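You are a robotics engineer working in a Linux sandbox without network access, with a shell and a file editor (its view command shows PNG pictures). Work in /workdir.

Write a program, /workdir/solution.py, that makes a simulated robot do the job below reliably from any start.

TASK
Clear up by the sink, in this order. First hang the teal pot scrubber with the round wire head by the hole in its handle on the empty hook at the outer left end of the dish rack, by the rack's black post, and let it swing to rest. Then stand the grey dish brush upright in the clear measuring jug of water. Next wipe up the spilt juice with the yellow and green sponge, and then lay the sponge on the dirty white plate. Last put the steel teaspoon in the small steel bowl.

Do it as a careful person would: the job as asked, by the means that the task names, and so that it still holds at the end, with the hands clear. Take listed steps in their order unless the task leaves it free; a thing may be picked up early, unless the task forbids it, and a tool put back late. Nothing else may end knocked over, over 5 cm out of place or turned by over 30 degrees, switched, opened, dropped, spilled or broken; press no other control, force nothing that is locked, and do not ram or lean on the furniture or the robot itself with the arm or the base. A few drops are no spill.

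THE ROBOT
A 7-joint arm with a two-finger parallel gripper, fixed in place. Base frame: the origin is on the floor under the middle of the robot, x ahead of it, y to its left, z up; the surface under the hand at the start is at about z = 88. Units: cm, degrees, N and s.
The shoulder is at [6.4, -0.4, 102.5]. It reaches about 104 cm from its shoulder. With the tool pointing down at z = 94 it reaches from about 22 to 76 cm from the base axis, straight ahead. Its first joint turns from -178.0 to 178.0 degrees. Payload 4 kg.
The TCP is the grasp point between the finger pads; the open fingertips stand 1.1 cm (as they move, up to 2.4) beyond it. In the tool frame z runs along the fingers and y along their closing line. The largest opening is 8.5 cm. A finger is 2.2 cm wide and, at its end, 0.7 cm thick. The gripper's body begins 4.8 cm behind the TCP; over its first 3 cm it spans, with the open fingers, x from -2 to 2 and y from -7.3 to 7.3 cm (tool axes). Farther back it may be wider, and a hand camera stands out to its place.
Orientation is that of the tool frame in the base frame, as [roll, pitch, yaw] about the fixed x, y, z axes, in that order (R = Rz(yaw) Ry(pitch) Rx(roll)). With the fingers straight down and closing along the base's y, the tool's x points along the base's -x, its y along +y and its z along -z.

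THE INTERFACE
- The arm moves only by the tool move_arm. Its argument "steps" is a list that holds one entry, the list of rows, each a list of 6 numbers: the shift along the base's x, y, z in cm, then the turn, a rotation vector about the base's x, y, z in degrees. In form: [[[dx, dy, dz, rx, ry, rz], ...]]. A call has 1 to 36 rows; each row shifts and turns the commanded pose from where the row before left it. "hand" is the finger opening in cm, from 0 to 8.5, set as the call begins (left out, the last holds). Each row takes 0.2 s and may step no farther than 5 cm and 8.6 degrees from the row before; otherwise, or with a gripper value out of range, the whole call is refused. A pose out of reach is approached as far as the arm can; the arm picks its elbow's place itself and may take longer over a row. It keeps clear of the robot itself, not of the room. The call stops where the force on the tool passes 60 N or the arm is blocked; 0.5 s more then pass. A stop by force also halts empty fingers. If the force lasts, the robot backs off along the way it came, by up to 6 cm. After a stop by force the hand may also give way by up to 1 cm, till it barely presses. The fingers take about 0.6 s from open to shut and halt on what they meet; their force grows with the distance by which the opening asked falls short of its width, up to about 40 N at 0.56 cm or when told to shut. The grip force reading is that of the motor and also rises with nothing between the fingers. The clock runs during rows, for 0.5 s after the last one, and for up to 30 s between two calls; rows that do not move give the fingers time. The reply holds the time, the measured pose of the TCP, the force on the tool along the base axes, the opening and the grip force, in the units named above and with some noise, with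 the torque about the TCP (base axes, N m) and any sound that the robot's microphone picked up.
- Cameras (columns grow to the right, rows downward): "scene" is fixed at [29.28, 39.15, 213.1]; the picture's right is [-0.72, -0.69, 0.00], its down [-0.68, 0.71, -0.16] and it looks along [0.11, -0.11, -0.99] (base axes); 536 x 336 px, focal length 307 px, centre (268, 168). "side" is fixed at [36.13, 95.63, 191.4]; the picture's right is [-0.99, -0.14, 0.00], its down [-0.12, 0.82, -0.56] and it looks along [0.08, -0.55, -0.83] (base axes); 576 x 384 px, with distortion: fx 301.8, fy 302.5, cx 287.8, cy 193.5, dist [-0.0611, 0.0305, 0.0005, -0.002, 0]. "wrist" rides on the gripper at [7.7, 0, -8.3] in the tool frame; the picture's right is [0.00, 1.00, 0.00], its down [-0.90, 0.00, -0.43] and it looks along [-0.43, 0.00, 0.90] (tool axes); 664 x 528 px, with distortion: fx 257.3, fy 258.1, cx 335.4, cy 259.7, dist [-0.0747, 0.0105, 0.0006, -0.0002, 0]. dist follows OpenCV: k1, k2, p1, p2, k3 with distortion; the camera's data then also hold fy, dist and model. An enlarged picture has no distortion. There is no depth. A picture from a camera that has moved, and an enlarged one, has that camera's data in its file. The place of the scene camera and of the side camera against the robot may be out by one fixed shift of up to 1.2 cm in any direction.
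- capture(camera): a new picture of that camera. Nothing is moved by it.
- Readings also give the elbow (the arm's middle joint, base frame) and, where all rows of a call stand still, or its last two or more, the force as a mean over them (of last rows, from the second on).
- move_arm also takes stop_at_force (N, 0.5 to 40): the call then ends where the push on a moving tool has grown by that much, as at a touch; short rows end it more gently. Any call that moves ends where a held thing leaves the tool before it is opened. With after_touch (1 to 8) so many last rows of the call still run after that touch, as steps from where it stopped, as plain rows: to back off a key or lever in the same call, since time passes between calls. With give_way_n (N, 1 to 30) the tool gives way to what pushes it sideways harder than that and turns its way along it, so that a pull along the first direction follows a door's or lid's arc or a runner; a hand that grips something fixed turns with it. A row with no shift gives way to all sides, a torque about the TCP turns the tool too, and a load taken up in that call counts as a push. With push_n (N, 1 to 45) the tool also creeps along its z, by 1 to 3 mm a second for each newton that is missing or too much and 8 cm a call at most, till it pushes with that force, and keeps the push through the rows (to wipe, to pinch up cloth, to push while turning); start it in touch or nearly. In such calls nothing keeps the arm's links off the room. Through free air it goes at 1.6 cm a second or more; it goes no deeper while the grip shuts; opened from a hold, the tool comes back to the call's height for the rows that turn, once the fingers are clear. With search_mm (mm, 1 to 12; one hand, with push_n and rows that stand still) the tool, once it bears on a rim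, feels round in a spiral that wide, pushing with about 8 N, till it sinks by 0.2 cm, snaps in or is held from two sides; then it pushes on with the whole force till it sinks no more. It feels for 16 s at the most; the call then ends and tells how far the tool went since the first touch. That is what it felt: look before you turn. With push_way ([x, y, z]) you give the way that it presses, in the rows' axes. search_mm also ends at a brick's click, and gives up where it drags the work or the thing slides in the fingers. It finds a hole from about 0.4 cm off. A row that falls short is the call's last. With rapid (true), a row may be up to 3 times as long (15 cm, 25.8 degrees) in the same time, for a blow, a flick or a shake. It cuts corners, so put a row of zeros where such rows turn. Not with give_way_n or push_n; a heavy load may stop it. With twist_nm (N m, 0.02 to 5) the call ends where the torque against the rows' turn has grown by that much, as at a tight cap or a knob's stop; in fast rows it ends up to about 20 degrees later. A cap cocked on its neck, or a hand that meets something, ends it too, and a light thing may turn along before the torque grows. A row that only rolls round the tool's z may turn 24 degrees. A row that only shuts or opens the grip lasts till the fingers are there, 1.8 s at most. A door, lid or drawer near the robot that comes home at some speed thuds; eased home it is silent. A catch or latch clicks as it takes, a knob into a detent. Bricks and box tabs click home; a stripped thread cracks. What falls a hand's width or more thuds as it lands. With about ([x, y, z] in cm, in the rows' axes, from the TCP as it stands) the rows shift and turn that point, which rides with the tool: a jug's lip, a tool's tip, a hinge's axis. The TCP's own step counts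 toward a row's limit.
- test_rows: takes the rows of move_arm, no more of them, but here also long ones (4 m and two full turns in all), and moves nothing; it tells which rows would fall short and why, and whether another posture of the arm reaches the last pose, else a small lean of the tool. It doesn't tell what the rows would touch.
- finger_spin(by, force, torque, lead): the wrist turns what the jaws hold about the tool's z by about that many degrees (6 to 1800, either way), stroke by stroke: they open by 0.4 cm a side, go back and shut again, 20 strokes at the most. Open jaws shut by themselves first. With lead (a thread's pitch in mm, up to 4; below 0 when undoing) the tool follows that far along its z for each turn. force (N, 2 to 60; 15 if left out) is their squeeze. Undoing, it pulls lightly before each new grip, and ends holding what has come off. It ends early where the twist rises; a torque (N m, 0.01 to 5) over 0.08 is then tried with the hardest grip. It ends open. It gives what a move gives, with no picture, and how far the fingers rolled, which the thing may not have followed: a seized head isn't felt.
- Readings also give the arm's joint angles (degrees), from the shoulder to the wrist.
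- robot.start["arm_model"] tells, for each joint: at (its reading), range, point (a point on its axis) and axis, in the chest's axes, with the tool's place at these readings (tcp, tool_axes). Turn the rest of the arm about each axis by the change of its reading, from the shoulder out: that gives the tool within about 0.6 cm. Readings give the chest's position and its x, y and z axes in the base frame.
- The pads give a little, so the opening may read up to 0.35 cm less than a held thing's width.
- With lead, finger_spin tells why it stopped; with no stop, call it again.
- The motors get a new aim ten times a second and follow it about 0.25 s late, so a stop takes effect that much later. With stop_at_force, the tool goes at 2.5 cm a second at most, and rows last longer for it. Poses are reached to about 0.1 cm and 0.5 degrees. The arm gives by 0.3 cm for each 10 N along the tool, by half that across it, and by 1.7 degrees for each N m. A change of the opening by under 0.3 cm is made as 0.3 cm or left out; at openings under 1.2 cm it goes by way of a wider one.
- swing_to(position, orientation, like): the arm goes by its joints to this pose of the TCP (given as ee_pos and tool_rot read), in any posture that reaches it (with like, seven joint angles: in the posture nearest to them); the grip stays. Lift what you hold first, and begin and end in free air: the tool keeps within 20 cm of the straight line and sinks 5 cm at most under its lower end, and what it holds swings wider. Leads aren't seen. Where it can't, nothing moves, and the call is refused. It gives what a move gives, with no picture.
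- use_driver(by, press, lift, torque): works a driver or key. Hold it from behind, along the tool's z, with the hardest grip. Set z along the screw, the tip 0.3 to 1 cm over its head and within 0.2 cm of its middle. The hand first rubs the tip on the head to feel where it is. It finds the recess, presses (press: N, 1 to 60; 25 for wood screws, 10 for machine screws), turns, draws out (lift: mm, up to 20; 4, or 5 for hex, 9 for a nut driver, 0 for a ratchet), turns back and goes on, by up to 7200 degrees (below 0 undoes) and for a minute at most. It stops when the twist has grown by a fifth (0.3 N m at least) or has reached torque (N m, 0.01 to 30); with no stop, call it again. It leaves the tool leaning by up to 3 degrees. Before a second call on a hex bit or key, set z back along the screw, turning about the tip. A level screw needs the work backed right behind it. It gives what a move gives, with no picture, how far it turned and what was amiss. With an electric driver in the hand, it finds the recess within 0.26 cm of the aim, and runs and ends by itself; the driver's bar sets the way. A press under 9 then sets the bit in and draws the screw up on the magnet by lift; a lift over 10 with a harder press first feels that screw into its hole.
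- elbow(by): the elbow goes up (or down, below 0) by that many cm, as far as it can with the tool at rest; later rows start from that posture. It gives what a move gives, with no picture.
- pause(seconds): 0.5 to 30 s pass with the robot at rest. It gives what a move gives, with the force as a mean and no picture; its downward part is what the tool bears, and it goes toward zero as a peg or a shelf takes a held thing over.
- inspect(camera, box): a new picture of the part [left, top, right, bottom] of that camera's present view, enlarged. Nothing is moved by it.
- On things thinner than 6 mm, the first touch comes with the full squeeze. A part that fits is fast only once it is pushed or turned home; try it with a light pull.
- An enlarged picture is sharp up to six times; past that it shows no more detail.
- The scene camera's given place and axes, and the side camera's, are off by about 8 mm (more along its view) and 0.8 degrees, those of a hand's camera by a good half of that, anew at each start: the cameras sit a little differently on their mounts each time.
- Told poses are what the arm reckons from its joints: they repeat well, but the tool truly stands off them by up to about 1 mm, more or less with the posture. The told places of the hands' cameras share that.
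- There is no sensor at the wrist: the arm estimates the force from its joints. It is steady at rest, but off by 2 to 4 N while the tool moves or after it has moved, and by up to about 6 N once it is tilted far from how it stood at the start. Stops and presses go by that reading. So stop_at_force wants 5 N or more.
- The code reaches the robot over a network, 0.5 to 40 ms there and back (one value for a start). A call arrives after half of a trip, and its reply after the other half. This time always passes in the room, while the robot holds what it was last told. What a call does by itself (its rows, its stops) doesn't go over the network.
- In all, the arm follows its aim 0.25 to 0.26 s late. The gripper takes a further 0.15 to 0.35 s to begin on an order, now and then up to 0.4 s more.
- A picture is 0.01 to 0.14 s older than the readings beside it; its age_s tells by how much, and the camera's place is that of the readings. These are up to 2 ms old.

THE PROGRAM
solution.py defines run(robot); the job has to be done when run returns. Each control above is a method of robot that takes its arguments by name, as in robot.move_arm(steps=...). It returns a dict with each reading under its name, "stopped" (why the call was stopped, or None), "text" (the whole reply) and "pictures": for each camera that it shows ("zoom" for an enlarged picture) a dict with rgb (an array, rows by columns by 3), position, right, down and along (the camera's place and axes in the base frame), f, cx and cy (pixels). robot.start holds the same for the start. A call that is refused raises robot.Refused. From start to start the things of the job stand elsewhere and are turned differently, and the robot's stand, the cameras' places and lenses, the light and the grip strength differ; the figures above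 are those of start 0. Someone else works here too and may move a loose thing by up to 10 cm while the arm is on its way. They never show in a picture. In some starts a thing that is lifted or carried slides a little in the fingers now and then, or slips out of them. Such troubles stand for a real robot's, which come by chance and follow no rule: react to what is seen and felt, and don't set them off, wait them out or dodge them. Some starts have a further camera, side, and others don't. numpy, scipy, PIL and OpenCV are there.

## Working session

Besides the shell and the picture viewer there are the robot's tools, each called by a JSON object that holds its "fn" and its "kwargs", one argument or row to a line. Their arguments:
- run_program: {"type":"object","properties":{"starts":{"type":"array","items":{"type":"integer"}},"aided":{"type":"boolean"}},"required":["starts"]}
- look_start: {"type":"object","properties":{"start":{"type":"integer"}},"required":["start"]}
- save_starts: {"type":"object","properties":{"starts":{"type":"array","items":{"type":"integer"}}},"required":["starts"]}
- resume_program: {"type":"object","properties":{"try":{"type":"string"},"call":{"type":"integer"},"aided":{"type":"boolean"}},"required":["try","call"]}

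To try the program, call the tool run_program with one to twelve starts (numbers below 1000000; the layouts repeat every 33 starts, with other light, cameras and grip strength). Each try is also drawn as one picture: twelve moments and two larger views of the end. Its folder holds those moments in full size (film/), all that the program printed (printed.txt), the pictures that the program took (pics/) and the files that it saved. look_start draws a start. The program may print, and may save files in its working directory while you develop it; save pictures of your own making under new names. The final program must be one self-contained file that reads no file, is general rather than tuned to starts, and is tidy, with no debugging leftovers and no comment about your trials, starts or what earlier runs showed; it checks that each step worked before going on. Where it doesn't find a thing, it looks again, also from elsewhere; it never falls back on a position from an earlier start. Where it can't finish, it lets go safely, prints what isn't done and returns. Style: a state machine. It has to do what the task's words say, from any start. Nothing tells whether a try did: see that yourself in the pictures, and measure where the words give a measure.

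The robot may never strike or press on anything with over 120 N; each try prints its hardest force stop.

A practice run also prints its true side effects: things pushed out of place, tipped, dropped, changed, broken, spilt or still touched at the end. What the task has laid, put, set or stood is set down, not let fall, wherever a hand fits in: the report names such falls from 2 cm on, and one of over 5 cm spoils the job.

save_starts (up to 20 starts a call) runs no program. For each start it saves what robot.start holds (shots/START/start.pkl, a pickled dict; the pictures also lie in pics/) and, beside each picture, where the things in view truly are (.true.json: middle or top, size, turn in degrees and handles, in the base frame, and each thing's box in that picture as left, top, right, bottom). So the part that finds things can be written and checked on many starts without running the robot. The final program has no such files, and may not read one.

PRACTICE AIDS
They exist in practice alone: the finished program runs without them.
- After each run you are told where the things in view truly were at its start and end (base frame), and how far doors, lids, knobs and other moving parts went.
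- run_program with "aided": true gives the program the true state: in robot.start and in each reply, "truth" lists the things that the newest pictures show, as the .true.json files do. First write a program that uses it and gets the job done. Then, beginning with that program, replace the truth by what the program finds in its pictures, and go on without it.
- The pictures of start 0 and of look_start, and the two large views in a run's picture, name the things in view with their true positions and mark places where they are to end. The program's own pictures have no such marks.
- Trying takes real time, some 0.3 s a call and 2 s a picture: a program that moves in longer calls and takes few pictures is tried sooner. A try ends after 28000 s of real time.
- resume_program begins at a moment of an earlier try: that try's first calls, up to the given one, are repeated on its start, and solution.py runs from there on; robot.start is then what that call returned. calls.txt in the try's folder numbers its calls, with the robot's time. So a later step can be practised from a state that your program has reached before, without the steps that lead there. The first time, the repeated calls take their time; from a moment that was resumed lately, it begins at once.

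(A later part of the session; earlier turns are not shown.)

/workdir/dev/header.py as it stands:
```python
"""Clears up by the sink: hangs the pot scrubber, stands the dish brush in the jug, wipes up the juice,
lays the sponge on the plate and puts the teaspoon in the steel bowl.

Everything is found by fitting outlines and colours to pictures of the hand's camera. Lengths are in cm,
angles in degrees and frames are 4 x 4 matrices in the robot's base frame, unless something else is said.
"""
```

{"fn": "run_program", "kwargs": {
  "starts": [136,137,138,139,140,141,142,143,144,145,146,147],
  "aided": true
}}

```text
start 136: the program ran to its end; ended at 300 s after 188 calls; force stops 0; side effects: none; picture: runs/047_start136/film.png
truly, at the start (base frame, cm): pot scrubber middle [31.5, -7.1, 89.4], turned 0.0 degrees; can opener hook top [81.0, -17.0, 116.7], turned -90.0 degrees; dish brush middle [59.6, 40.7, 90.0], turned 107.0 degrees; sponge middle [56.5, 17.8, 89.6]; lunch plate middle [36.1, 35.1, 89.0], turned -163.0 degrees; teaspoon middle [23.3, 8.5, 88.7], turned -97.0 degrees; steel bowl middle [76.6, -30.0, 90.7], turned -90.0 degrees; measuring jug middle [51.8, -11.7, 95.2], turned 83.0 degrees; plastic beaker middle [59.5, 4.6, 97.7], turned -90.0 degrees; salt spoon middle [67.1, -4.3, 97.6], turned -115.0 degrees; plastic beaker middle [59.5, 4.6, 94.3], turned -90.0 degrees; salt jar lid middle [67.1, -4.3, 98.3], turned -90.0 degrees; sugar jar lid middle [66.7, 2.7, 98.1], turned -90.0 degrees; salt jar middle [67.1, -4.3, 93.2], turned -90.0 degrees; sugar jar middle [66.7, 2.7, 93.2], turned -90.0 degrees; rice bowl middle [74.6, -26.8, 128.1], turned -66.0 degrees
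truly, at the end (base frame, cm): pot scrubber middle [80.7, -16.9, 105.3], turned 83.0 degrees; can opener hook top [81.0, -17.0, 116.7], turned -90.0 degrees; dish brush middle [51.6, -10.1, 99.1], turned -92.0 degrees; sponge middle [36.4, 35.2, 90.2]; lunch plate middle [36.1, 35.1, 89.0], turned -163.0 degrees; teaspoon middle [73.8, -32.7, 92.1], turned 48.0 degrees; steel bowl middle [76.3, -30.0, 90.7], turned -91.0 degrees; measuring jug middle [51.8, -11.7, 95.2], turned 83.0 degrees; rice bowl middle [74.6, -26.8, 128.1], turned -66.0 degrees; patterned bowl middle [74.6, -30.9, 127.3], turned 94.0 degrees; marbled dish middle [75.3, -36.8, 128.6], turned 96.0 degrees; salt spoon middle [67.1, -4.3, 97.6], turned -115.0 degrees; salt jar lid middle [67.1, -4.3, 98.3], turned -90.0 degrees; plastic beaker middle [59.5, 4.6, 97.7], turned -90.0 degrees
truly, parts that move: tap spout turns from 0 (shut) to 35 (open) degrees: 0 at the start, 0 to 0 on the way, 0 at the end; cutlery drawer slides from 0 (shut) to 420 (open) mm: 0 at the start, 0 to 0 on the way, 0 at the end; utensil drawer slides from 0 (shut) to 420 (open) mm: 0 at the start, 0 to 0 on the way, 0 at the end; spray bottle trigger turns from 0 (shut) to 20 (open) degrees: -0 at the start, -0 to -0 on the way, -0 at the end; tea drawer slides from 0 (shut) to 420 (open) mm: 0 at the start, 0 to 0 on the way, 0 at the end; kettle switch turns from 0 (shut) to 14 (open) degrees: 0 at the start, 0 to 0 on the way, 0 at the end; tap lever turns from 0 (shut) to 48 (open) degrees: 0 at the start, 0 to 0 on the way, 0 at the end
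SURVEY@0 FIND_HOOK@14 PICK@24 STOPPED@37(stopped in row 5: the held thing left the tool; the commande; [32. -8. 96.] [-180.   -0.  -90.] q [-18.   1.   1. 123.   0.  55. -72.] f [ 2. -0.  0.])
pick: the pot scrubber slipped out of the fingers
RECOVER@37 PICK@41 HANG@52 CHECK@71 PICK@77 slid(0.8,18) STAND@94 slid(1.2,5) CHECK@111 rest0.44 PICK@116 WIPE@127 CHECK@138 LAY@140 CHECK@149 rest0.85 PICK@151 PUT@164 CHECK@179 rest0.46 PARK@181 tilt 122 clock 300 cpu 34

start 137: the program ran to its end; ended at 319 s after 200 calls; force stops 0; side effects: none; picture: runs/047_start137/film.png
truly, at the start (base frame, cm): pot scrubber middle [41.5, 17.9, 89.4], turned 0.0 degrees; can opener hook top [91.0, 8.0, 116.7], turned -90.0 degrees; dish brush middle [67.5, 47.2, 90.0], turned 1.0 degrees; sponge middle [60.0, 39.5, 89.6]; lunch plate middle [38.0, 55.2, 89.0], turned 84.0 degrees; teaspoon middle [36.0, 35.0, 88.7], turned -90.0 degrees; steel bowl middle [86.5, -5.0, 90.7], turned -90.0 degrees; measuring jug middle [57.4, 2.7, 95.2], turned 95.0 degrees
truly, at the end (base frame, cm): pot scrubber middle [90.7, 7.9, 105.3], turned 92.0 degrees; can opener hook top [91.0, 8.0, 116.7], turned -90.0 degrees; dish brush middle [57.8, 4.0, 99.8], turned -82.0 degrees; sponge middle [37.8, 55.3, 90.2]; lunch plate middle [38.0, 55.2, 89.0], turned 84.0 degrees; teaspoon middle [85.6, -2.3, 91.8], turned -109.0 degrees; steel bowl middle [85.2, -4.8, 90.7], turned -89.0 degrees; measuring jug middle [57.3, 2.8, 95.2], turned 95.0 degrees; patterned bowl middle [84.6, -5.9, 127.3], turned 94.0 degrees; marbled dish middle [85.3, -11.8, 128.6], turned 96.0 degrees; rice bowl middle [84.6, -1.9, 128.1], turned -66.0 degrees
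truly, parts that move: tap spout turns from 0 (shut) to 35 (open) degrees: 0 at the start, 0 to 0 on the way, 0 at the end; cutlery drawer slides from 0 (shut) to 420 (open) mm: 0 at the start, 0 to 0 on the way, 0 at the end; spray bottle trigger turns from 0 (shut) to 20 (open) degrees: -0 at the start, -0 to -0 on the way, -0 at the end; tea drawer slides from 0 (shut) to 420 (open) mm: 0 at the start, 0 to 0 on the way, 0 at the end
SURVEY@0 FIND_HOOK@11 PICK@21 HANG@36 STOPPED@37(the held thing left the tool; the commanded pose is now the ; [ 40.  13. 100.] [-171.  -16.  -70.] q [  30.    8.   -7.  111.   22.   59. -116.] f [-1.  1. -1.])
hang: the pot scrubber slipped out of the fingers
RECOVER@37 PICK@43 HANG@55 CHECK@76 PICK@82 slid(1.1,0) STAND@97 slid(1.2,2) slid(1.1,3) slid(0.9,4) g(0.4 0.25 0.3) CHECK@118 rest0.66 PICK@121 WIPE@132 CHECK@141 LAY@143 CHECK@151 rest0.90 PICK@154 STOPPED@166(stopped in row 5: the held thing left the tool; the commande; [36. 35. 95.] [180. -15.  90.] q [ 39.  20.  -4. 104. -14.  46.  56.] f [-1. -1. -1.])
pick: the teaspoon slipped out of the fingers
RECOVER@166 PICK@171 PUT@182 CHECK@193 rest0.45 PARK@196 tilt 60 clock 319 cpu 30

start 138: the program ran to its end; ended at 343 s after 209 calls; force stops 0; side effects: none; picture: runs/047_start138/film.png
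truly, at the start (base frame, cm): pot scrubber middle [41.5, 12.9, 89.4], turned 0.0 degrees; can opener hook top [91.0, 3.0, 116.7], turned -90.0 degrees; dish brush middle [71.2, 50.3, 90.0], turned -94.0 degrees; sponge middle [60.7, 54.1, 89.6]; lunch plate middle [40.9, 52.9, 89.0], turned 171.0 degrees; teaspoon middle [33.0, 27.0, 88.7], turned -96.0 degrees; steel bowl middle [86.5, -10.0, 90.7], turned -90.0 degrees; plastic beaker middle [69.5, 24.6, 97.7], turned -90.0 degrees
truly, at the end (base frame, cm): pot scrubber middle [90.7, 3.0, 105.3], turned 90.0 degrees; can opener hook top [91.0, 3.0, 116.7], turned -90.0 degrees; dish brush middle [62.1, -0.2, 99.1], turned -32.0 degrees; sponge middle [41.0, 53.3, 90.2]; lunch plate middle [40.9, 52.9, 89.0], turned 171.0 degrees; teaspoon middle [87.7, -12.6, 91.9], turned 106.0 degrees; steel bowl middle [86.5, -10.0, 90.7], turned -90.0 degrees; measuring jug middle [63.5, -2.2, 95.2], turned -158.0 degrees; patterned bowl middle [84.6, -10.9, 127.3], turned 94.0 degrees; rice bowl middle [84.6, -6.9, 128.1], turned -66.0 degrees; marbled dish middle [85.3, -16.8, 128.6], turned 96.0 degrees
truly, parts that move: cutlery drawer slides from 0 (shut) to 420 (open) mm: 0 at the start, 0 to 0 on the way, 0 at the end; spray bottle trigger turns from 0 (shut) to 20 (open) degrees: -0 at the start, -0 to -0 on the way, -0 at the end; kettle switch turns from 0 (shut) to 14 (open) degrees: 0 at the start, 0 to 0 on the way, 0 at the end; tea drawer slides from 0 (shut) to 420 (open) mm: 0 at the start, 0 to 0 on the way, 0 at the end; kettle lid turns from 0 (shut) to 82 (open) degrees: -0 at the start, -0 to -0 on the way, -0 at the end; tap spout turns from 0 (shut) to 35 (open) degrees: 0 at the start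, 0 to 0 on the way, 0 at the end; tap lever turns from 0 (shut) to 48 (open) degrees: 0 at the start, 0 to 0 on the way, 0 at the end
SURVEY@0 FIND_HOOK@10 PICK@20 HANG@35 CHECK@52 PICK@58 SHIFT@73 slid(1.1,4) slid(1.1,6) PICK@94 slid(1.4,2) STAND@111 CHECK@128 rest0.32 PICK@134 WIPE@146 CHECK@158 LAY@161 CHECK@169 rest0.92 PICK@173 PUT@185 g(0.6 0.30 0.5) CHECK@199 rest0.46 PARK@202 tilt 122 clock 343 cpu 36

start 139: the program ran to its end; ended at 288 s after 178 calls; force stops 0; side effects: none; picture: runs/047_start139/film.png
truly, at the start (base frame, cm): pot scrubber middle [36.5, 7.9, 89.4], turned 0.0 degrees; can opener hook top [86.0, -2.0, 116.7], turned -90.0 degrees; dish brush middle [62.5, 37.2, 90.0], turned 1.0 degrees; sponge middle [57.0, 48.3, 89.6]; lunch plate middle [35.1, 49.2, 89.0], turned 105.0 degrees; teaspoon middle [29.1, 27.7, 88.7], turned 90.0 degrees; steel bowl middle [81.5, -15.0, 90.7], turned -90.0 degrees; plastic beaker middle [64.5, 19.6, 97.7], turned -90.0 degrees; measuring jug middle [58.3, -5.5, 95.2], turned -92.0 degrees; plastic beaker middle [64.5, 19.6, 94.3], turned -90.0 degrees
truly, at the end (base frame, cm): pot scrubber middle [85.7, -2.0, 105.3], turned 85.0 degrees; can opener hook top [86.0, -2.0, 116.7], turned -90.0 degrees; dish brush middle [55.3, -4.0, 99.1], turned 1.0 degrees; sponge middle [35.2, 49.7, 90.2]; lunch plate middle [35.1, 49.2, 89.0], turned 105.0 degrees; teaspoon middle [82.5, -17.0, 91.7], turned 103.0 degrees; steel bowl middle [81.5, -15.0, 90.7], turned -90.0 degrees; measuring jug middle [58.3, -5.5, 95.2], turned -92.0 degrees; rice bowl middle [79.6, -11.9, 128.1], turned -66.0 degrees; patterned bowl middle [79.6, -15.9, 127.3], turned 94.0 degrees;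 marbled dish middle [80.3, -21.8, 128.6], turned 96.0 degrees
truly, parts that move: cutlery drawer slides from 0 (shut) to 420 (open) mm: 0 at the start, 0 to 0 on the way, 0 at the end; utensil drawer slides from 0 (shut) to 420 (open) mm: 0 at the start, 0 to 0 on the way, 0 at the end; spray bottle trigger turns from 0 (shut) to 20 (open) degrees: -0 at the start, -0 to -0 on the way, -0 at the end; tea drawer slides from 0 (shut) to 420 (open) mm: 0 at the start, 0 to 0 on the way, 0 at the end; kettle switch turns from 0 (shut) to 14 (open) degrees: 0 at the start, 0 to 0 on the way, 0 at the end; tap spout turns from 0 (shut) to 35 (open) degrees: 0 at the start, 0 to 0 on the way, 0 at the end; tap lever turns from 0 (shut) to 48 (open) degrees: 0 at the start, 0 to 0 on the way, 0 at the end
SURVEY@0 teaspoon? FIND_HOOK@13 PICK@23 HANG@39 CHECK@60 PICK@66 slid(1.7,2) STAND@80 g(0.7 0.40 0.9) CHECK@101 rest0.38 PICK@106 WIPE@117 CHECK@128 LAY@131 CHECK@140 rest0.98 PICK@142 PUT@159 g(0.0 0.00 1.7) CHECK@170 rest0.33 PARK@174 tilt 122 clock 288 cpu 32

start 140: the program ran to its end; ended at 292 s after 174 calls; force stops 0; side effects: none; picture: runs/047_start140/film.png
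truly, at the start (base frame, cm): pot scrubber middle [36.5, 17.9, 89.4], turned 0.0 degrees; can opener hook top [86.0, 8.0, 116.7], turned -90.0 degrees; dish brush middle [62.5, 47.2, 90.0], turned 1.0 degrees; sponge middle [49.4, 57.0, 89.6]; lunch plate middle [32.0, 64.6, 89.0], turned 89.0 degrees; teaspoon middle [31.3, 45.6, 88.7], turned 119.0 degrees; steel bowl middle [81.5, -5.0, 90.7], turned -90.0 degrees; measuring jug middle [58.6, 12.5, 95.2], turned 74.0 degrees; rice bowl middle [79.6, -1.9, 128.1], turned -66.0 degrees; patterned bowl middle [79.6, -5.9, 127.3], turned 94.0 degrees
truly, at the end (base frame, cm): pot scrubber middle [85.7, 7.9, 105.3], turned 92.0 degrees; can opener hook top [86.0, 8.0, 116.7], turned -90.0 degrees; dish brush middle [57.0, 13.5, 99.3], turned -62.0 degrees; sponge middle [32.2, 64.9, 90.2]; lunch plate middle [32.0, 64.6, 89.0], turned 89.0 degrees; teaspoon middle [80.6, -7.5, 91.8], turned 108.0 degrees; steel bowl middle [80.2, -5.1, 90.7], turned -93.0 degrees; patterned bowl middle [79.6, -5.9, 127.3], turned 94.0 degrees; rice bowl middle [79.6, -1.9, 128.1], turned -66.0 degrees; marbled dish middle [80.3, -11.8, 128.6], turned 96.0 degrees; measuring jug middle [58.6, 12.5, 95.2], turned 74.0 degrees; ribbed glass middle [84.4, -20.0, 130.3], turned -90.0 degrees; tap spout middle [79.2, -29.5, 114.0], turned to 0.0 degrees (shut 0.0, open 35.0)
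truly, parts that move: tap spout turns from 0 (shut) to 35 (open) degrees: 0 at the start, 0 to 0 on the way, 0 at the end; cutlery drawer slides from 0 (shut) to 420 (open) mm: 0 at the start, 0 to 0 on the way, 0 at the end; utensil drawer slides from 0 (shut) to 420 (open) mm: 0 at the start, 0 to 0 on the way, 0 at the end; spray bottle trigger turns from 0 (shut) to 20 (open) degrees: -0 at the start, -0 to -0 on the way, -0 at the end; tea drawer slides from 0 (shut) to 420 (open) mm: 0 at the start, 0 to 0 on the way, 0 at the end; tap lever turns from 0 (shut) to 48 (open) degrees: 0 at the start, 0 to 0 on the way, 0 at the end
SURVEY@0 FIND_HOOK@11 PICK@21 g(1.0 0.61 5.4)
pick: the pot scrubber is no longer where it was
RECOVER@32 PICK@36 HANG@47 CHECK@64 PICK@70 g(1.0 0.47 1.0) slid(1.3,3) STAND@86 slid(0.8,3) g(0.7 0.30 0.6) CHECK@107 rest0.24 PICK@112 WIPE@123 CHECK@133 LAY@136 CHECK@145 rest0.88 PICK@147 PUT@157 g(0.0 0.00 9.8) CHECK@168 rest0.45 PARK@171 tilt 105 clock 292 cpu 25

start 141: the program ran to its end; ended at 299 s after 180 calls; force stops 0; side effects: none; picture: runs/047_start141/film.png
truly, at the start (base frame, cm): pot scrubber middle [36.5, 27.9, 89.4], turned 0.0 degrees; can opener hook top [86.0, 18.0, 116.7], turned -90.0 degrees; dish brush middle [62.5, 57.2, 90.0], turned 1.0 degrees; sponge middle [55.0, 49.5, 89.6]; lunch plate middle [43.8, 73.2, 89.0], turned 14.0 degrees; teaspoon middle [32.8, 48.2, 88.7], turned -70.0 degrees; steel bowl middle [81.6, 5.0, 90.7], turned -90.0 degrees; measuring jug middle [53.1, 17.8, 95.2], turned -39.0 degrees; patterned bowl middle [79.6, 4.1, 127.3], turned 94.0 degrees; rice bowl middle [79.6, 8.1, 128.1], turned -66.0 degrees; marbled dish middle [80.3, -1.8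, 128.6], turned 96.0 degrees
truly, at the end (base frame, cm): pot scrubber middle [85.7, 18.0, 105.3], turned 88.0 degrees; can opener hook top [86.0, 18.0, 116.7], turned -90.0 degrees; dish brush middle [52.8, 21.2, 99.8], turned -113.0 degrees; sponge middle [43.5, 73.8, 90.2]; lunch plate middle [43.8, 73.2, 89.0], turned 14.0 degrees; teaspoon middle [81.8, 8.8, 91.9], turned -122.0 degrees; steel bowl middle [81.6, 5.6, 90.7], turned -86.0 degrees; patterned bowl middle [79.6, 4.1, 127.3], turned 94.0 degrees; marbled dish middle [80.3, -1.8, 128.6], turned 96.0 degrees; rice bowl middle [79.6, 8.1, 128.1], turned -66.0 degrees; measuring jug middle [53.1, 17.8, 95.2], turned -39.0 degrees; tap spout middle [79.2, -19.5, 114.0], turned to 0.0 degrees (shut 0.0, open 35.0); ribbed glass middle [84.4, -10.0, 130.3], turned -90.0 degrees
truly, parts that move: tap spout turns from 0 (shut) to 35 (open) degrees: 0 at the start, 0 to 0 on the way, 0 at the end; cutlery drawer slides from 0 (shut) to 420 (open) mm: 0 at the start, 0 to 0 on the way, 0 at the end; utensil drawer slides from 0 (shut) to 420 (open) mm: 0 at the start, 0 to 0 on the way, 0 at the end; tap lever turns from 0 (shut) to 48 (open) degrees: 0 at the start, 0 to 0 on the way, 0 at the end; tea drawer slides from 0 (shut) to 420 (open) mm: 0 at the start, 0 to 0 on the way, 0 at the end; kettle switch turns from 0 (shut) to 14 (open) degrees: 0 at the start, 0 to 0 on the way, 0 at the end
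SURVEY@0 brush? sponge!1.1,0 bowl!1.6,0 FIND_HOOK@12 PICK@22 HANG@38 CHECK@61 PICK@67 STAND@91 g(0.8 0.44 0.8) CHECK@112 rest0.48 PICK@115 WIPE@126 CHECK@135 LAY@139 CHECK@148 rest0.91 PICK@150 PUT@161 g(0.5 0.34 1.4) CHECK@173 rest0.55 PARK@176 tilt 59 clock 299 cpu 36

start 142: the program ran to its end; ended at 374 s after 227 calls; force stops 0; side effects: none; picture: runs/047_start142/film.png
truly, at the start (base frame, cm): pot scrubber middle [36.5, 17.9, 89.4], turned 0.0 degrees; can opener hook top [86.0, 8.0, 116.7], turned -90.0 degrees; dish brush middle [56.5, 58.6, 90.0], turned 114.0 degrees; sponge middle [55.0, 39.5, 89.6]; lunch plate middle [34.4, 59.3, 89.0], turned -80.0 degrees; teaspoon middle [26.1, 32.2, 88.7], turned 83.0 degrees; steel bowl middle [81.5, -5.0, 90.7], turned -90.0 degrees; measuring jug middle [51.2, 2.1, 95.2], turned 81.0 degrees; plastic beaker middle [64.5, 29.6, 97.7], turned -90.0 degrees
truly, at the end (base frame, cm): pot scrubber middle [85.8, 8.0, 105.3], turned 88.0 degrees; can opener hook top [86.0, 8.0, 116.7], turned -90.0 degrees; dish brush middle [48.7, 2.6, 99.1], turned -43.0 degrees; sponge middle [33.9, 59.8, 90.2]; lunch plate middle [34.4, 59.3, 89.0], turned -80.0 degrees; teaspoon middle [82.0, -7.9, 91.9], turned 107.0 degrees; steel bowl middle [81.5, -5.0, 90.7], turned -90.0 degrees; measuring jug middle [51.2, 2.1, 95.2], turned 81.0 degrees; patterned bowl middle [79.6, -5.9, 127.3], turned 94.0 degrees; rice bowl middle [79.6, -1.9, 128.1], turned -66.0 degrees; marbled dish middle [80.3, -11.8, 128.6], turned 96.0 degrees; ribbed glass middle [84.4, -20.0, 130.3], turned -90.0 degrees; tap spout middle [79.2, -29.5, 114.0], turned to 0.0 degrees (shut 0.0, open 35.0)
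truly, parts that move: tap spout turns from 0 (shut) to 35 (open) degrees: 0 at the start, 0 to 0 on the way, 0 at the end; cutlery drawer slides from 0 (shut) to 420 (open) mm: 0 at the start, 0 to 0 on the way, 0 at the end; utensil drawer slides from 0 (shut) to 420 (open) mm: 0 at the start, 0 to 0 on the way, 0 at the end; spray bottle trigger turns from 0 (shut) to 20 (open) degrees: -0 at the start, -0 to -0 on the way, -0 at the end; kettle switch turns from 0 (shut) to 14 (open) degrees: 0 at the start, 0 to 0 on the way, 0 at the end; tea drawer slides from 0 (shut) to 420 (open) mm: 0 at the start, 0 to 0 on the way, 0 at the end; tap lever turns from 0 (shut) to 48 (open) degrees: 0 at the start, 0 to 0 on the way, 0 at the end
SURVEY@0 FIND_HOOK@12 PICK@22 HANG@37 CHECK@54 PICK@62 STAND@78 STOPPED@79(the held thing left the tool; the commanded pose is now the ; [61. 62. 98.] [-162.  -48.   81.] q [  33.   76.   16.    5.  117.  -83. -124.] f [-1.  0. -0.])
stand: the dish brush slipped out of the fingers
RECOVER@79 brush!0.4,-7 PICK@84 slid(1.7,21) STAND@96 slid(2.0,9) slid(0.9,7) slid(0.3,12) slid(0.4,17) slid(1.4,8) g(0.6 0.34 0.8) CHECK@125 rest0.52 PICK@129 WIPE@140 CHECK@149 LAY@151 CHECK@160 rest0.90 PICK@162
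pick: the teaspoon slipped out of the fingers
RECOVER@173 PICK@179 STOPPED@191(stopped in row 5: the held thing left the tool; the commande; [26. 30. 95.] [180.  15.  82.] q [58. 23. -3. 98.  7. 73. 18.] f [ 0. -1.  0.])
pick: the teaspoon slipped out of the fingers
RECOVER@191 PICK@197 PUT@210 g(0.0 0.00 1.8) CHECK@221 rest0.41 PARK@225 tilt 122 clock 374 cpu 46

start 143: the program ran to its end; ended at 311 s after 189 calls; force stops 0; side effects: none; picture: runs/047_start143/film.png
truly, at the start (base frame, cm): pot scrubber middle [38.5, -13.2, 89.4], turned -45.0 degrees; can opener hook top [66.5, -55.2, 116.7], turned -135.0 degrees; dish brush middle [77.6, -10.8, 90.0], turned -44.0 degrees; sponge middle [66.8, -11.0, 89.6]; lunch plate middle [77.5, 11.2, 89.0], turned 47.0 degrees; teaspoon middle [41.6, 0.3, 88.7], turned -133.0 degrees; steel bowl middle [54.1, -61.2, 90.7], turned -135.0 degrees; measuring jug middle [46.9, -43.2, 95.2], turned -32.0 degrees; patterned bowl middle [52.1, -60.4, 127.3], turned 49.0 degrees; rice bowl middle [55.0, -57.6, 128.1], turned -111.0 degrees; marbled dish middle [48.4, -65.1, 128.6], turned 51.0 degrees
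truly, at the end (base frame, cm): pot scrubber middle [66.1, -54.7, 105.4], turned 44.0 degrees; can opener hook top [66.5, -55.2, 116.7], turned -135.0 degrees; dish brush middle [47.8, -41.2, 99.8], turned -146.0 degrees; sponge middle [77.4, 11.3, 90.2]; lunch plate middle [77.5, 11.2, 89.0], turned 47.0 degrees; teaspoon middle [50.8, -64.4, 92.1], turned 51.0 degrees; steel bowl middle [53.4, -61.7, 90.7], turned -138.0 degrees; patterned bowl middle [52.1, -60.4, 127.3], turned 49.0 degrees; rice bowl middle [55.0, -57.6, 128.1], turned -111.0 degrees; marbled dish middle [48.4, -65.1, 128.6], turned 51.0 degrees
truly, parts that move: cutlery drawer slides from 0 (shut) to 420 (open) mm: 0 at the start, 0 to 0 on the way, 0 at the end; spray bottle trigger turns from 0 (shut) to 20 (open) degrees: -0 at the start, -0 to -0 on the way, -0 at the end; tea drawer slides from 0 (shut) to 420 (open) mm: 0 at the start, 0 to 0 on the way, 0 at the end; tap spout turns from 0 (shut) to 35 (open) degrees: 0 at the start, 0 to 0 on the way, 0 at the end; kettle switch turns from 0 (shut) to 14 (open) degrees: 0 at the start, 0 to 0 on the way, 0 at the end; tap lever turns from 0 (shut) to 48 (open) degrees: 0 at the start, 0 to 0 on the way, 0 at the end
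SURVEY@0 FIND_HOOK@12 PICK@22 HANG@37 CHECK@54 PICK@60 STOPPED@74(stopped in row 6: the held thing left the tool; the commande; [72. -5. 97.] [180. -38. -44.] q [  9.  36.   2.  81.  42.  45. -77.] f [2. 0. 2.])
pick: the dish brush slipped out of the fingers
RECOVER@74 PICK@80 STAND@94 slid(0.9,1) slid(0.9,2) CHECK@119 rest0.41 PICK@125 WIPE@136 CHECK@144 LAY@146 CHECK@155 rest0.92 PICK@158 PUT@169 g(0.5 0.22 0.1) CHECK@182 rest0.38 PARK@185 tilt 71 clock 311 cpu 36

start 144: the program ran to its end; ended at 323 s after 192 calls; force stops 0; side effects: none; picture: runs/047_start144/film.png
truly, at the start (base frame, cm): pot scrubber middle [36.5, 12.9, 89.4], turned 0.0 degrees; can opener hook top [86.0, 3.0, 116.7], turned -90.0 degrees; dish brush middle [62.5, 42.2, 90.0], turned 1.0 degrees; sponge middle [53.2, 31.5, 89.6]; lunch plate middle [36.1, 58.9, 89.0], turned -12.0 degrees; teaspoon middle [27.1, 28.1, 88.7], turned -107.0 degrees; steel bowl middle [81.5, -10.0, 90.7], turned -90.0 degrees
truly, at the end (base frame, cm): pot scrubber middle [85.8, 3.0, 105.3], turned 85.0 degrees; can opener hook top [86.0, 3.0, 116.7], turned -90.0 degrees; dish brush middle [53.8, 1.0, 99.1], turned 18.0 degrees; sponge middle [35.9, 58.8, 90.2]; lunch plate middle [36.1, 58.9, 89.0], turned -12.0 degrees; teaspoon middle [80.2, -7.7, 91.7], turned -113.0 degrees; steel bowl middle [80.1, -9.9, 90.7], turned -90.0 degrees; measuring jug middle [57.2, 0.7, 95.2], turned -71.0 degrees; patterned bowl middle [79.6, -10.9, 127.3], turned 94.0 degrees; rice bowl middle [79.6, -6.9, 128.1], turned -66.0 degrees; marbled dish middle [80.3, -16.8, 128.6], turned 96.0 degrees
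truly, parts that move: tap spout turns from 0 (shut) to 35 (open) degrees: 0 at the start, 0 to 0 on the way, 0 at the end; cutlery drawer slides from 0 (shut) to 420 (open) mm: 0 at the start, 0 to 0 on the way, 0 at the end; tea drawer slides from 0 (shut) to 420 (open) mm: 0 at the start, 0 to 0 on the way, 0 at the end; utensil drawer slides from 0 (shut) to 420 (open) mm: 0 at the start, 0 to 0 on the way, 0 at the end
SURVEY@0 FIND_HOOK@10 PICK@20 g(1.0 0.07 4.7)
pick: the pot scrubber is no longer where it was
RECOVER@32 PICK@36 HANG@48 CHECK@71 PICK@77 STAND@92 CHECK@111 rest0.44 PICK@116 WIPE@127 CHECK@139 LAY@142 CHECK@152 rest0.90 PICK@156 PUT@169 g(0.0 0.01 0.8) CHECK@181 rest0.38 PARK@187 tilt 122 clock 323 cpu 31

start 145: the program ran to its end; ended at 314 s after 187 calls; force stops 0; side effects: none; picture: runs/047_start145/film.png
truly, at the start (base frame, cm): pot scrubber middle [36.5, 7.9, 89.4], turned 0.0 degrees; can opener hook top [86.0, -2.0, 116.7], turned -90.0 degrees; dish brush middle [62.5, 37.2, 90.0], turned 1.0 degrees; sponge middle [59.3, 44.7, 89.6]; lunch plate middle [40.9, 53.2, 89.0], turned -12.0 degrees; teaspoon middle [29.3, 29.6, 88.7], turned 161.0 degrees; steel bowl middle [81.6, -15.0, 90.7], turned -90.0 degrees; plastic beaker middle [64.5, 19.6, 97.7], turned -90.0 degrees; plastic beaker middle [64.5, 19.6, 94.3], turned -90.0 degrees; salt spoon middle [72.1, 10.7, 97.6], turned -115.0 degrees; measuring jug middle [61.7, -7.4, 95.2], turned -128.0 degrees; salt jar lid middle [72.1, 10.7, 98.3], turned -90.0 degrees; sugar jar lid middle [71.7, 17.7, 98.1], turned -90.0 degrees
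truly, at the end (base frame, cm): pot scrubber middle [85.7, -2.0, 105.3], turned 84.0 degrees; can opener hook top [86.0, -2.0, 116.7], turned -90.0 degrees; dish brush middle [60.2, -4.3, 99.1], turned -44.0 degrees; sponge middle [41.0, 53.4, 90.2]; lunch plate middle [40.9, 53.2, 89.0], turned -12.0 degrees; teaspoon middle [82.2, -18.4, 92.0], turned 123.0 degrees; steel bowl middle [81.5, -15.0, 90.7], turned -90.0 degrees; measuring jug middle [61.7, -7.4, 95.2], turned -128.0 degrees; rice bowl middle [79.6, -11.8, 128.1], turned -66.0 degrees; patterned bowl middle [79.6, -15.9, 127.3], turned 94.0 degrees; marbled dish middle [80.3, -21.8, 128.6], turned 96.0 degrees
truly, parts that move: cutlery drawer slides from 0 (shut) to 420 (open) mm: 0 at the start, 0 to 0 on the way, 0 at the end; utensil drawer slides from 0 (shut) to 420 (open) mm: 0 at the start, 0 to 0 on the way, 0 at the end; spray bottle trigger turns from 0 (shut) to 20 (open) degrees: -0 at the start, -0 to -0 on the way, -0 at the end; tea drawer slides from 0 (shut) to 420 (open) mm: 0 at the start, 0 to 0 on the way, 0 at the end; kettle switch turns from 0 (shut) to 14 (open) degrees: 0 at the start, 0 to 0 on the way, 0 at the end; tap spout turns from 0 (shut) to 35 (open) degrees: 0 at the start, 0 to 0 on the way, 0 at the end; tap lever turns from 0 (shut) to 48 (open) degrees: 0 at the start, 0 to 0 on the way, 0 at the end
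SURVEY@0 FIND_HOOK@11 PICK@20 HANG@34 CHECK@57 PICK@63 slid(0.9,4) STAND@77 slid(1.3,5) CHECK@98 rest0.43 PICK@103 WIPE@114 CHECK@124 LAY@127 CHECK@136 rest0.86 PICK@138 g(1.0 0.21 0.1) PUT@151 STOPPED@152(the held thing left the tool; the commanded pose is now the ; [ 40.  15. 102.] [-167.    0.  -36.] q [ 18.   4.   0. 110. -10.  56. -49.] f [ 0. -0.  2.])
put: the teaspoon slipped out of the fingers
RECOVER@152 PICK@157 PUT@169 g(0.6 0.28 0.2) CHECK@180 rest0.39 PARK@183 tilt 122 clock 314 cpu 40

start 146: the program ran to its end; ended at 291 s after 174 calls; force stops 0; side effects: none; picture: runs/047_start146/film.png
truly, at the start (base frame, cm): pot scrubber middle [36.5, 7.9, 89.4], turned 0.0 degrees; can opener hook top [86.0, -2.0, 116.7], turned -90.0 degrees; dish brush middle [62.5, 37.2, 90.0], turned 1.0 degrees; sponge middle [55.0, 29.5, 89.6]; lunch plate middle [54.8, 58.9, 89.0], turned 1.0 degrees; teaspoon middle [29.2, 32.9, 88.7], turned -125.0 degrees; steel bowl middle [81.5, -15.0, 90.7], turned -90.0 degrees
truly, at the end (base frame, cm): pot scrubber middle [85.7, -2.0, 105.3], turned 83.0 degrees; can opener hook top [86.0, -2.0, 116.7], turned -90.0 degrees; dish brush middle [51.6, -7.4, 99.8], turned -124.0 degrees; sponge middle [55.0, 59.0, 90.2]; lunch plate middle [54.8, 58.9, 89.0], turned 1.0 degrees; teaspoon middle [82.7, -17.9, 91.9], turned 108.0 degrees; steel bowl middle [81.5, -15.0, 90.7], turned -90.0 degrees; measuring jug middle [51.3, -9.5, 95.2], turned -8.0 degrees; rice bowl middle [79.6, -11.9, 128.1], turned -66.0 degrees; patterned bowl middle [79.6, -15.9, 127.3], turned 94.0 degrees; marbled dish middle [80.3, -21.8, 128.6], turned 96.0 degrees; salt spoon middle [72.1, 10.7, 97.6],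 turned -115.0 degrees
truly, parts that move: cutlery drawer slides from 0 (shut) to 420 (open) mm: 0 at the start, 0 to 0 on the way, 0 at the end; utensil drawer slides from 0 (shut) to 420 (open) mm: 0 at the start, 0 to 0 on the way, 0 at the end; spray bottle trigger turns from 0 (shut) to 20 (open) degrees: -0 at the start, -0 to -0 on the way, -0 at the end; tea drawer slides from 0 (shut) to 420 (open) mm: 0 at the start, 0 to 0 on the way, 0 at the end; kettle switch turns from 0 (shut) to 14 (open) degrees: 0 at the start, 0 to 0 on the way, 0 at the end; tap spout turns from 0 (shut) to 35 (open) degrees: 0 at the start, 0 to 0 on the way, 0 at the end; tap lever turns from 0 (shut) to 48 (open) degrees: 0 at the start, 0 to 0 on the way, 0 at the end
SURVEY@0 FIND_HOOK@11 PICK@21 HANG@35 CHECK@56 PICK@66 slid(0.9,2) STAND@82 slid(0.7,8)
stand: the dish brush has slid in the fingers
RECOVER@84 STAND@92 CHECK@105 rest0.57 PICK@108 WIPE@119 CHECK@127 LAY@130 CHECK@141 rest0.91 PICK@143 PUT@155 CHECK@168 rest0.51 PARK@170 tilt 59 clock 290 cpu 35

start 147: the program ran to its end; ended at 278 s after 174 calls; force stops 0; side effects: none; picture: runs/047_start147/film.png
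truly, at the start (base frame, cm): pot scrubber middle [36.5, 12.9, 89.4], turned 0.0 degrees; can opener hook top [86.0, 3.0, 116.7], turned -90.0 degrees; dish brush middle [62.5, 42.2, 90.0], turned 1.0 degrees; sponge middle [55.0, 34.5, 89.6]; lunch plate middle [39.3, 58.2, 89.0], turned -13.0 degrees; teaspoon middle [29.7, 33.6, 88.7], turned 169.0 degrees; steel bowl middle [81.5, -10.0, 90.7], turned -90.0 degrees; measuring jug middle [54.3, 4.8, 95.2], turned -170.0 degrees; rice bowl middle [79.6, -6.9, 128.1], turned -66.0 degrees; patterned bowl middle [79.6, -10.9, 127.3], turned 94.0 degrees
truly, at the end (base frame, cm): pot scrubber middle [85.7, 3.0, 105.3], turned 91.0 degrees; can opener hook top [86.0, 3.0, 116.7], turned -90.0 degrees; dish brush middle [54.7, 7.3, 99.8], turned -60.0 degrees; sponge middle [39.2, 58.3, 90.2]; lunch plate middle [39.3, 58.2, 89.0], turned -13.0 degrees; teaspoon middle [80.2, -14.0, 92.0], turned 85.0 degrees; steel bowl middle [81.0, -10.8, 90.7], turned -93.0 degrees; measuring jug middle [54.3, 4.8, 95.2], turned -170.0 degrees; rice bowl middle [79.6, -6.9, 128.1], turned -66.0 degrees; patterned bowl middle [79.6, -10.9, 127.3], turned 94.0 degrees; marbled dish middle [80.3, -16.8, 128.6], turned 96.0 degrees; ribbed glass middle [84.4, -25.0, 130.3], turned -90.0 degrees
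truly, parts that move: cutlery drawer slides from 0 (shut) to 420 (open) mm: 0 at the start, 0 to 0 on the way, 0 at the end; utensil drawer slides from 0 (shut) to 420 (open) mm: 0 at the start, 0 to 0 on the way, 0 at the end; spray bottle trigger turns from 0 (shut) to 20 (open) degrees: -0 at the start, -0 to -0 on the way, -0 at the end; tea drawer slides from 0 (shut) to 420 (open) mm: 0 at the start, 0 to 0 on the way, 0 at the end; kettle switch turns from 0 (shut) to 14 (open) degrees: 0 at the start, 0 to 0 on the way, 0 at the end; tap spout turns from 0 (shut) to 35 (open) degrees: 0 at the start, 0 to 0 on the way, 0 at the end; tap lever turns from 0 (shut) to 48 (open) degrees: 0 at the start, 0 to 0 on the way, 0 at the end
SURVEY@0 FIND_HOOK@14 PICK@24 HANG@39 CHECK@62 PICK@68 STAND@84 CHECK@103 rest0.43 PICK@107 WIPE@118 CHECK@129 LAY@132 CHECK@141 rest0.85 PICK@144 g(1.0 0.25 0.2) PUT@156 g(0.5 0.24 0.6) CHECK@168 rest0.43 PARK@170 tilt 71 clock 278 cpu 26
```

```bash
cd /workdir && cat dev/mk_final.sh && sh dev/mk_final.sh && wc -l solution.py && python3 -m py_compile solution.py && echo ok && sed -n 1,330p solution.py
```

```text
cd /workdir; cat dev/header.py src/*.py | grep -v REPORT > solution.py; python -c "import solution"; awk 'length > 120 {print FILENAME": "FNR": "length}' solution.py; python -m pyflakes solution.py 2>/dev/null
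```

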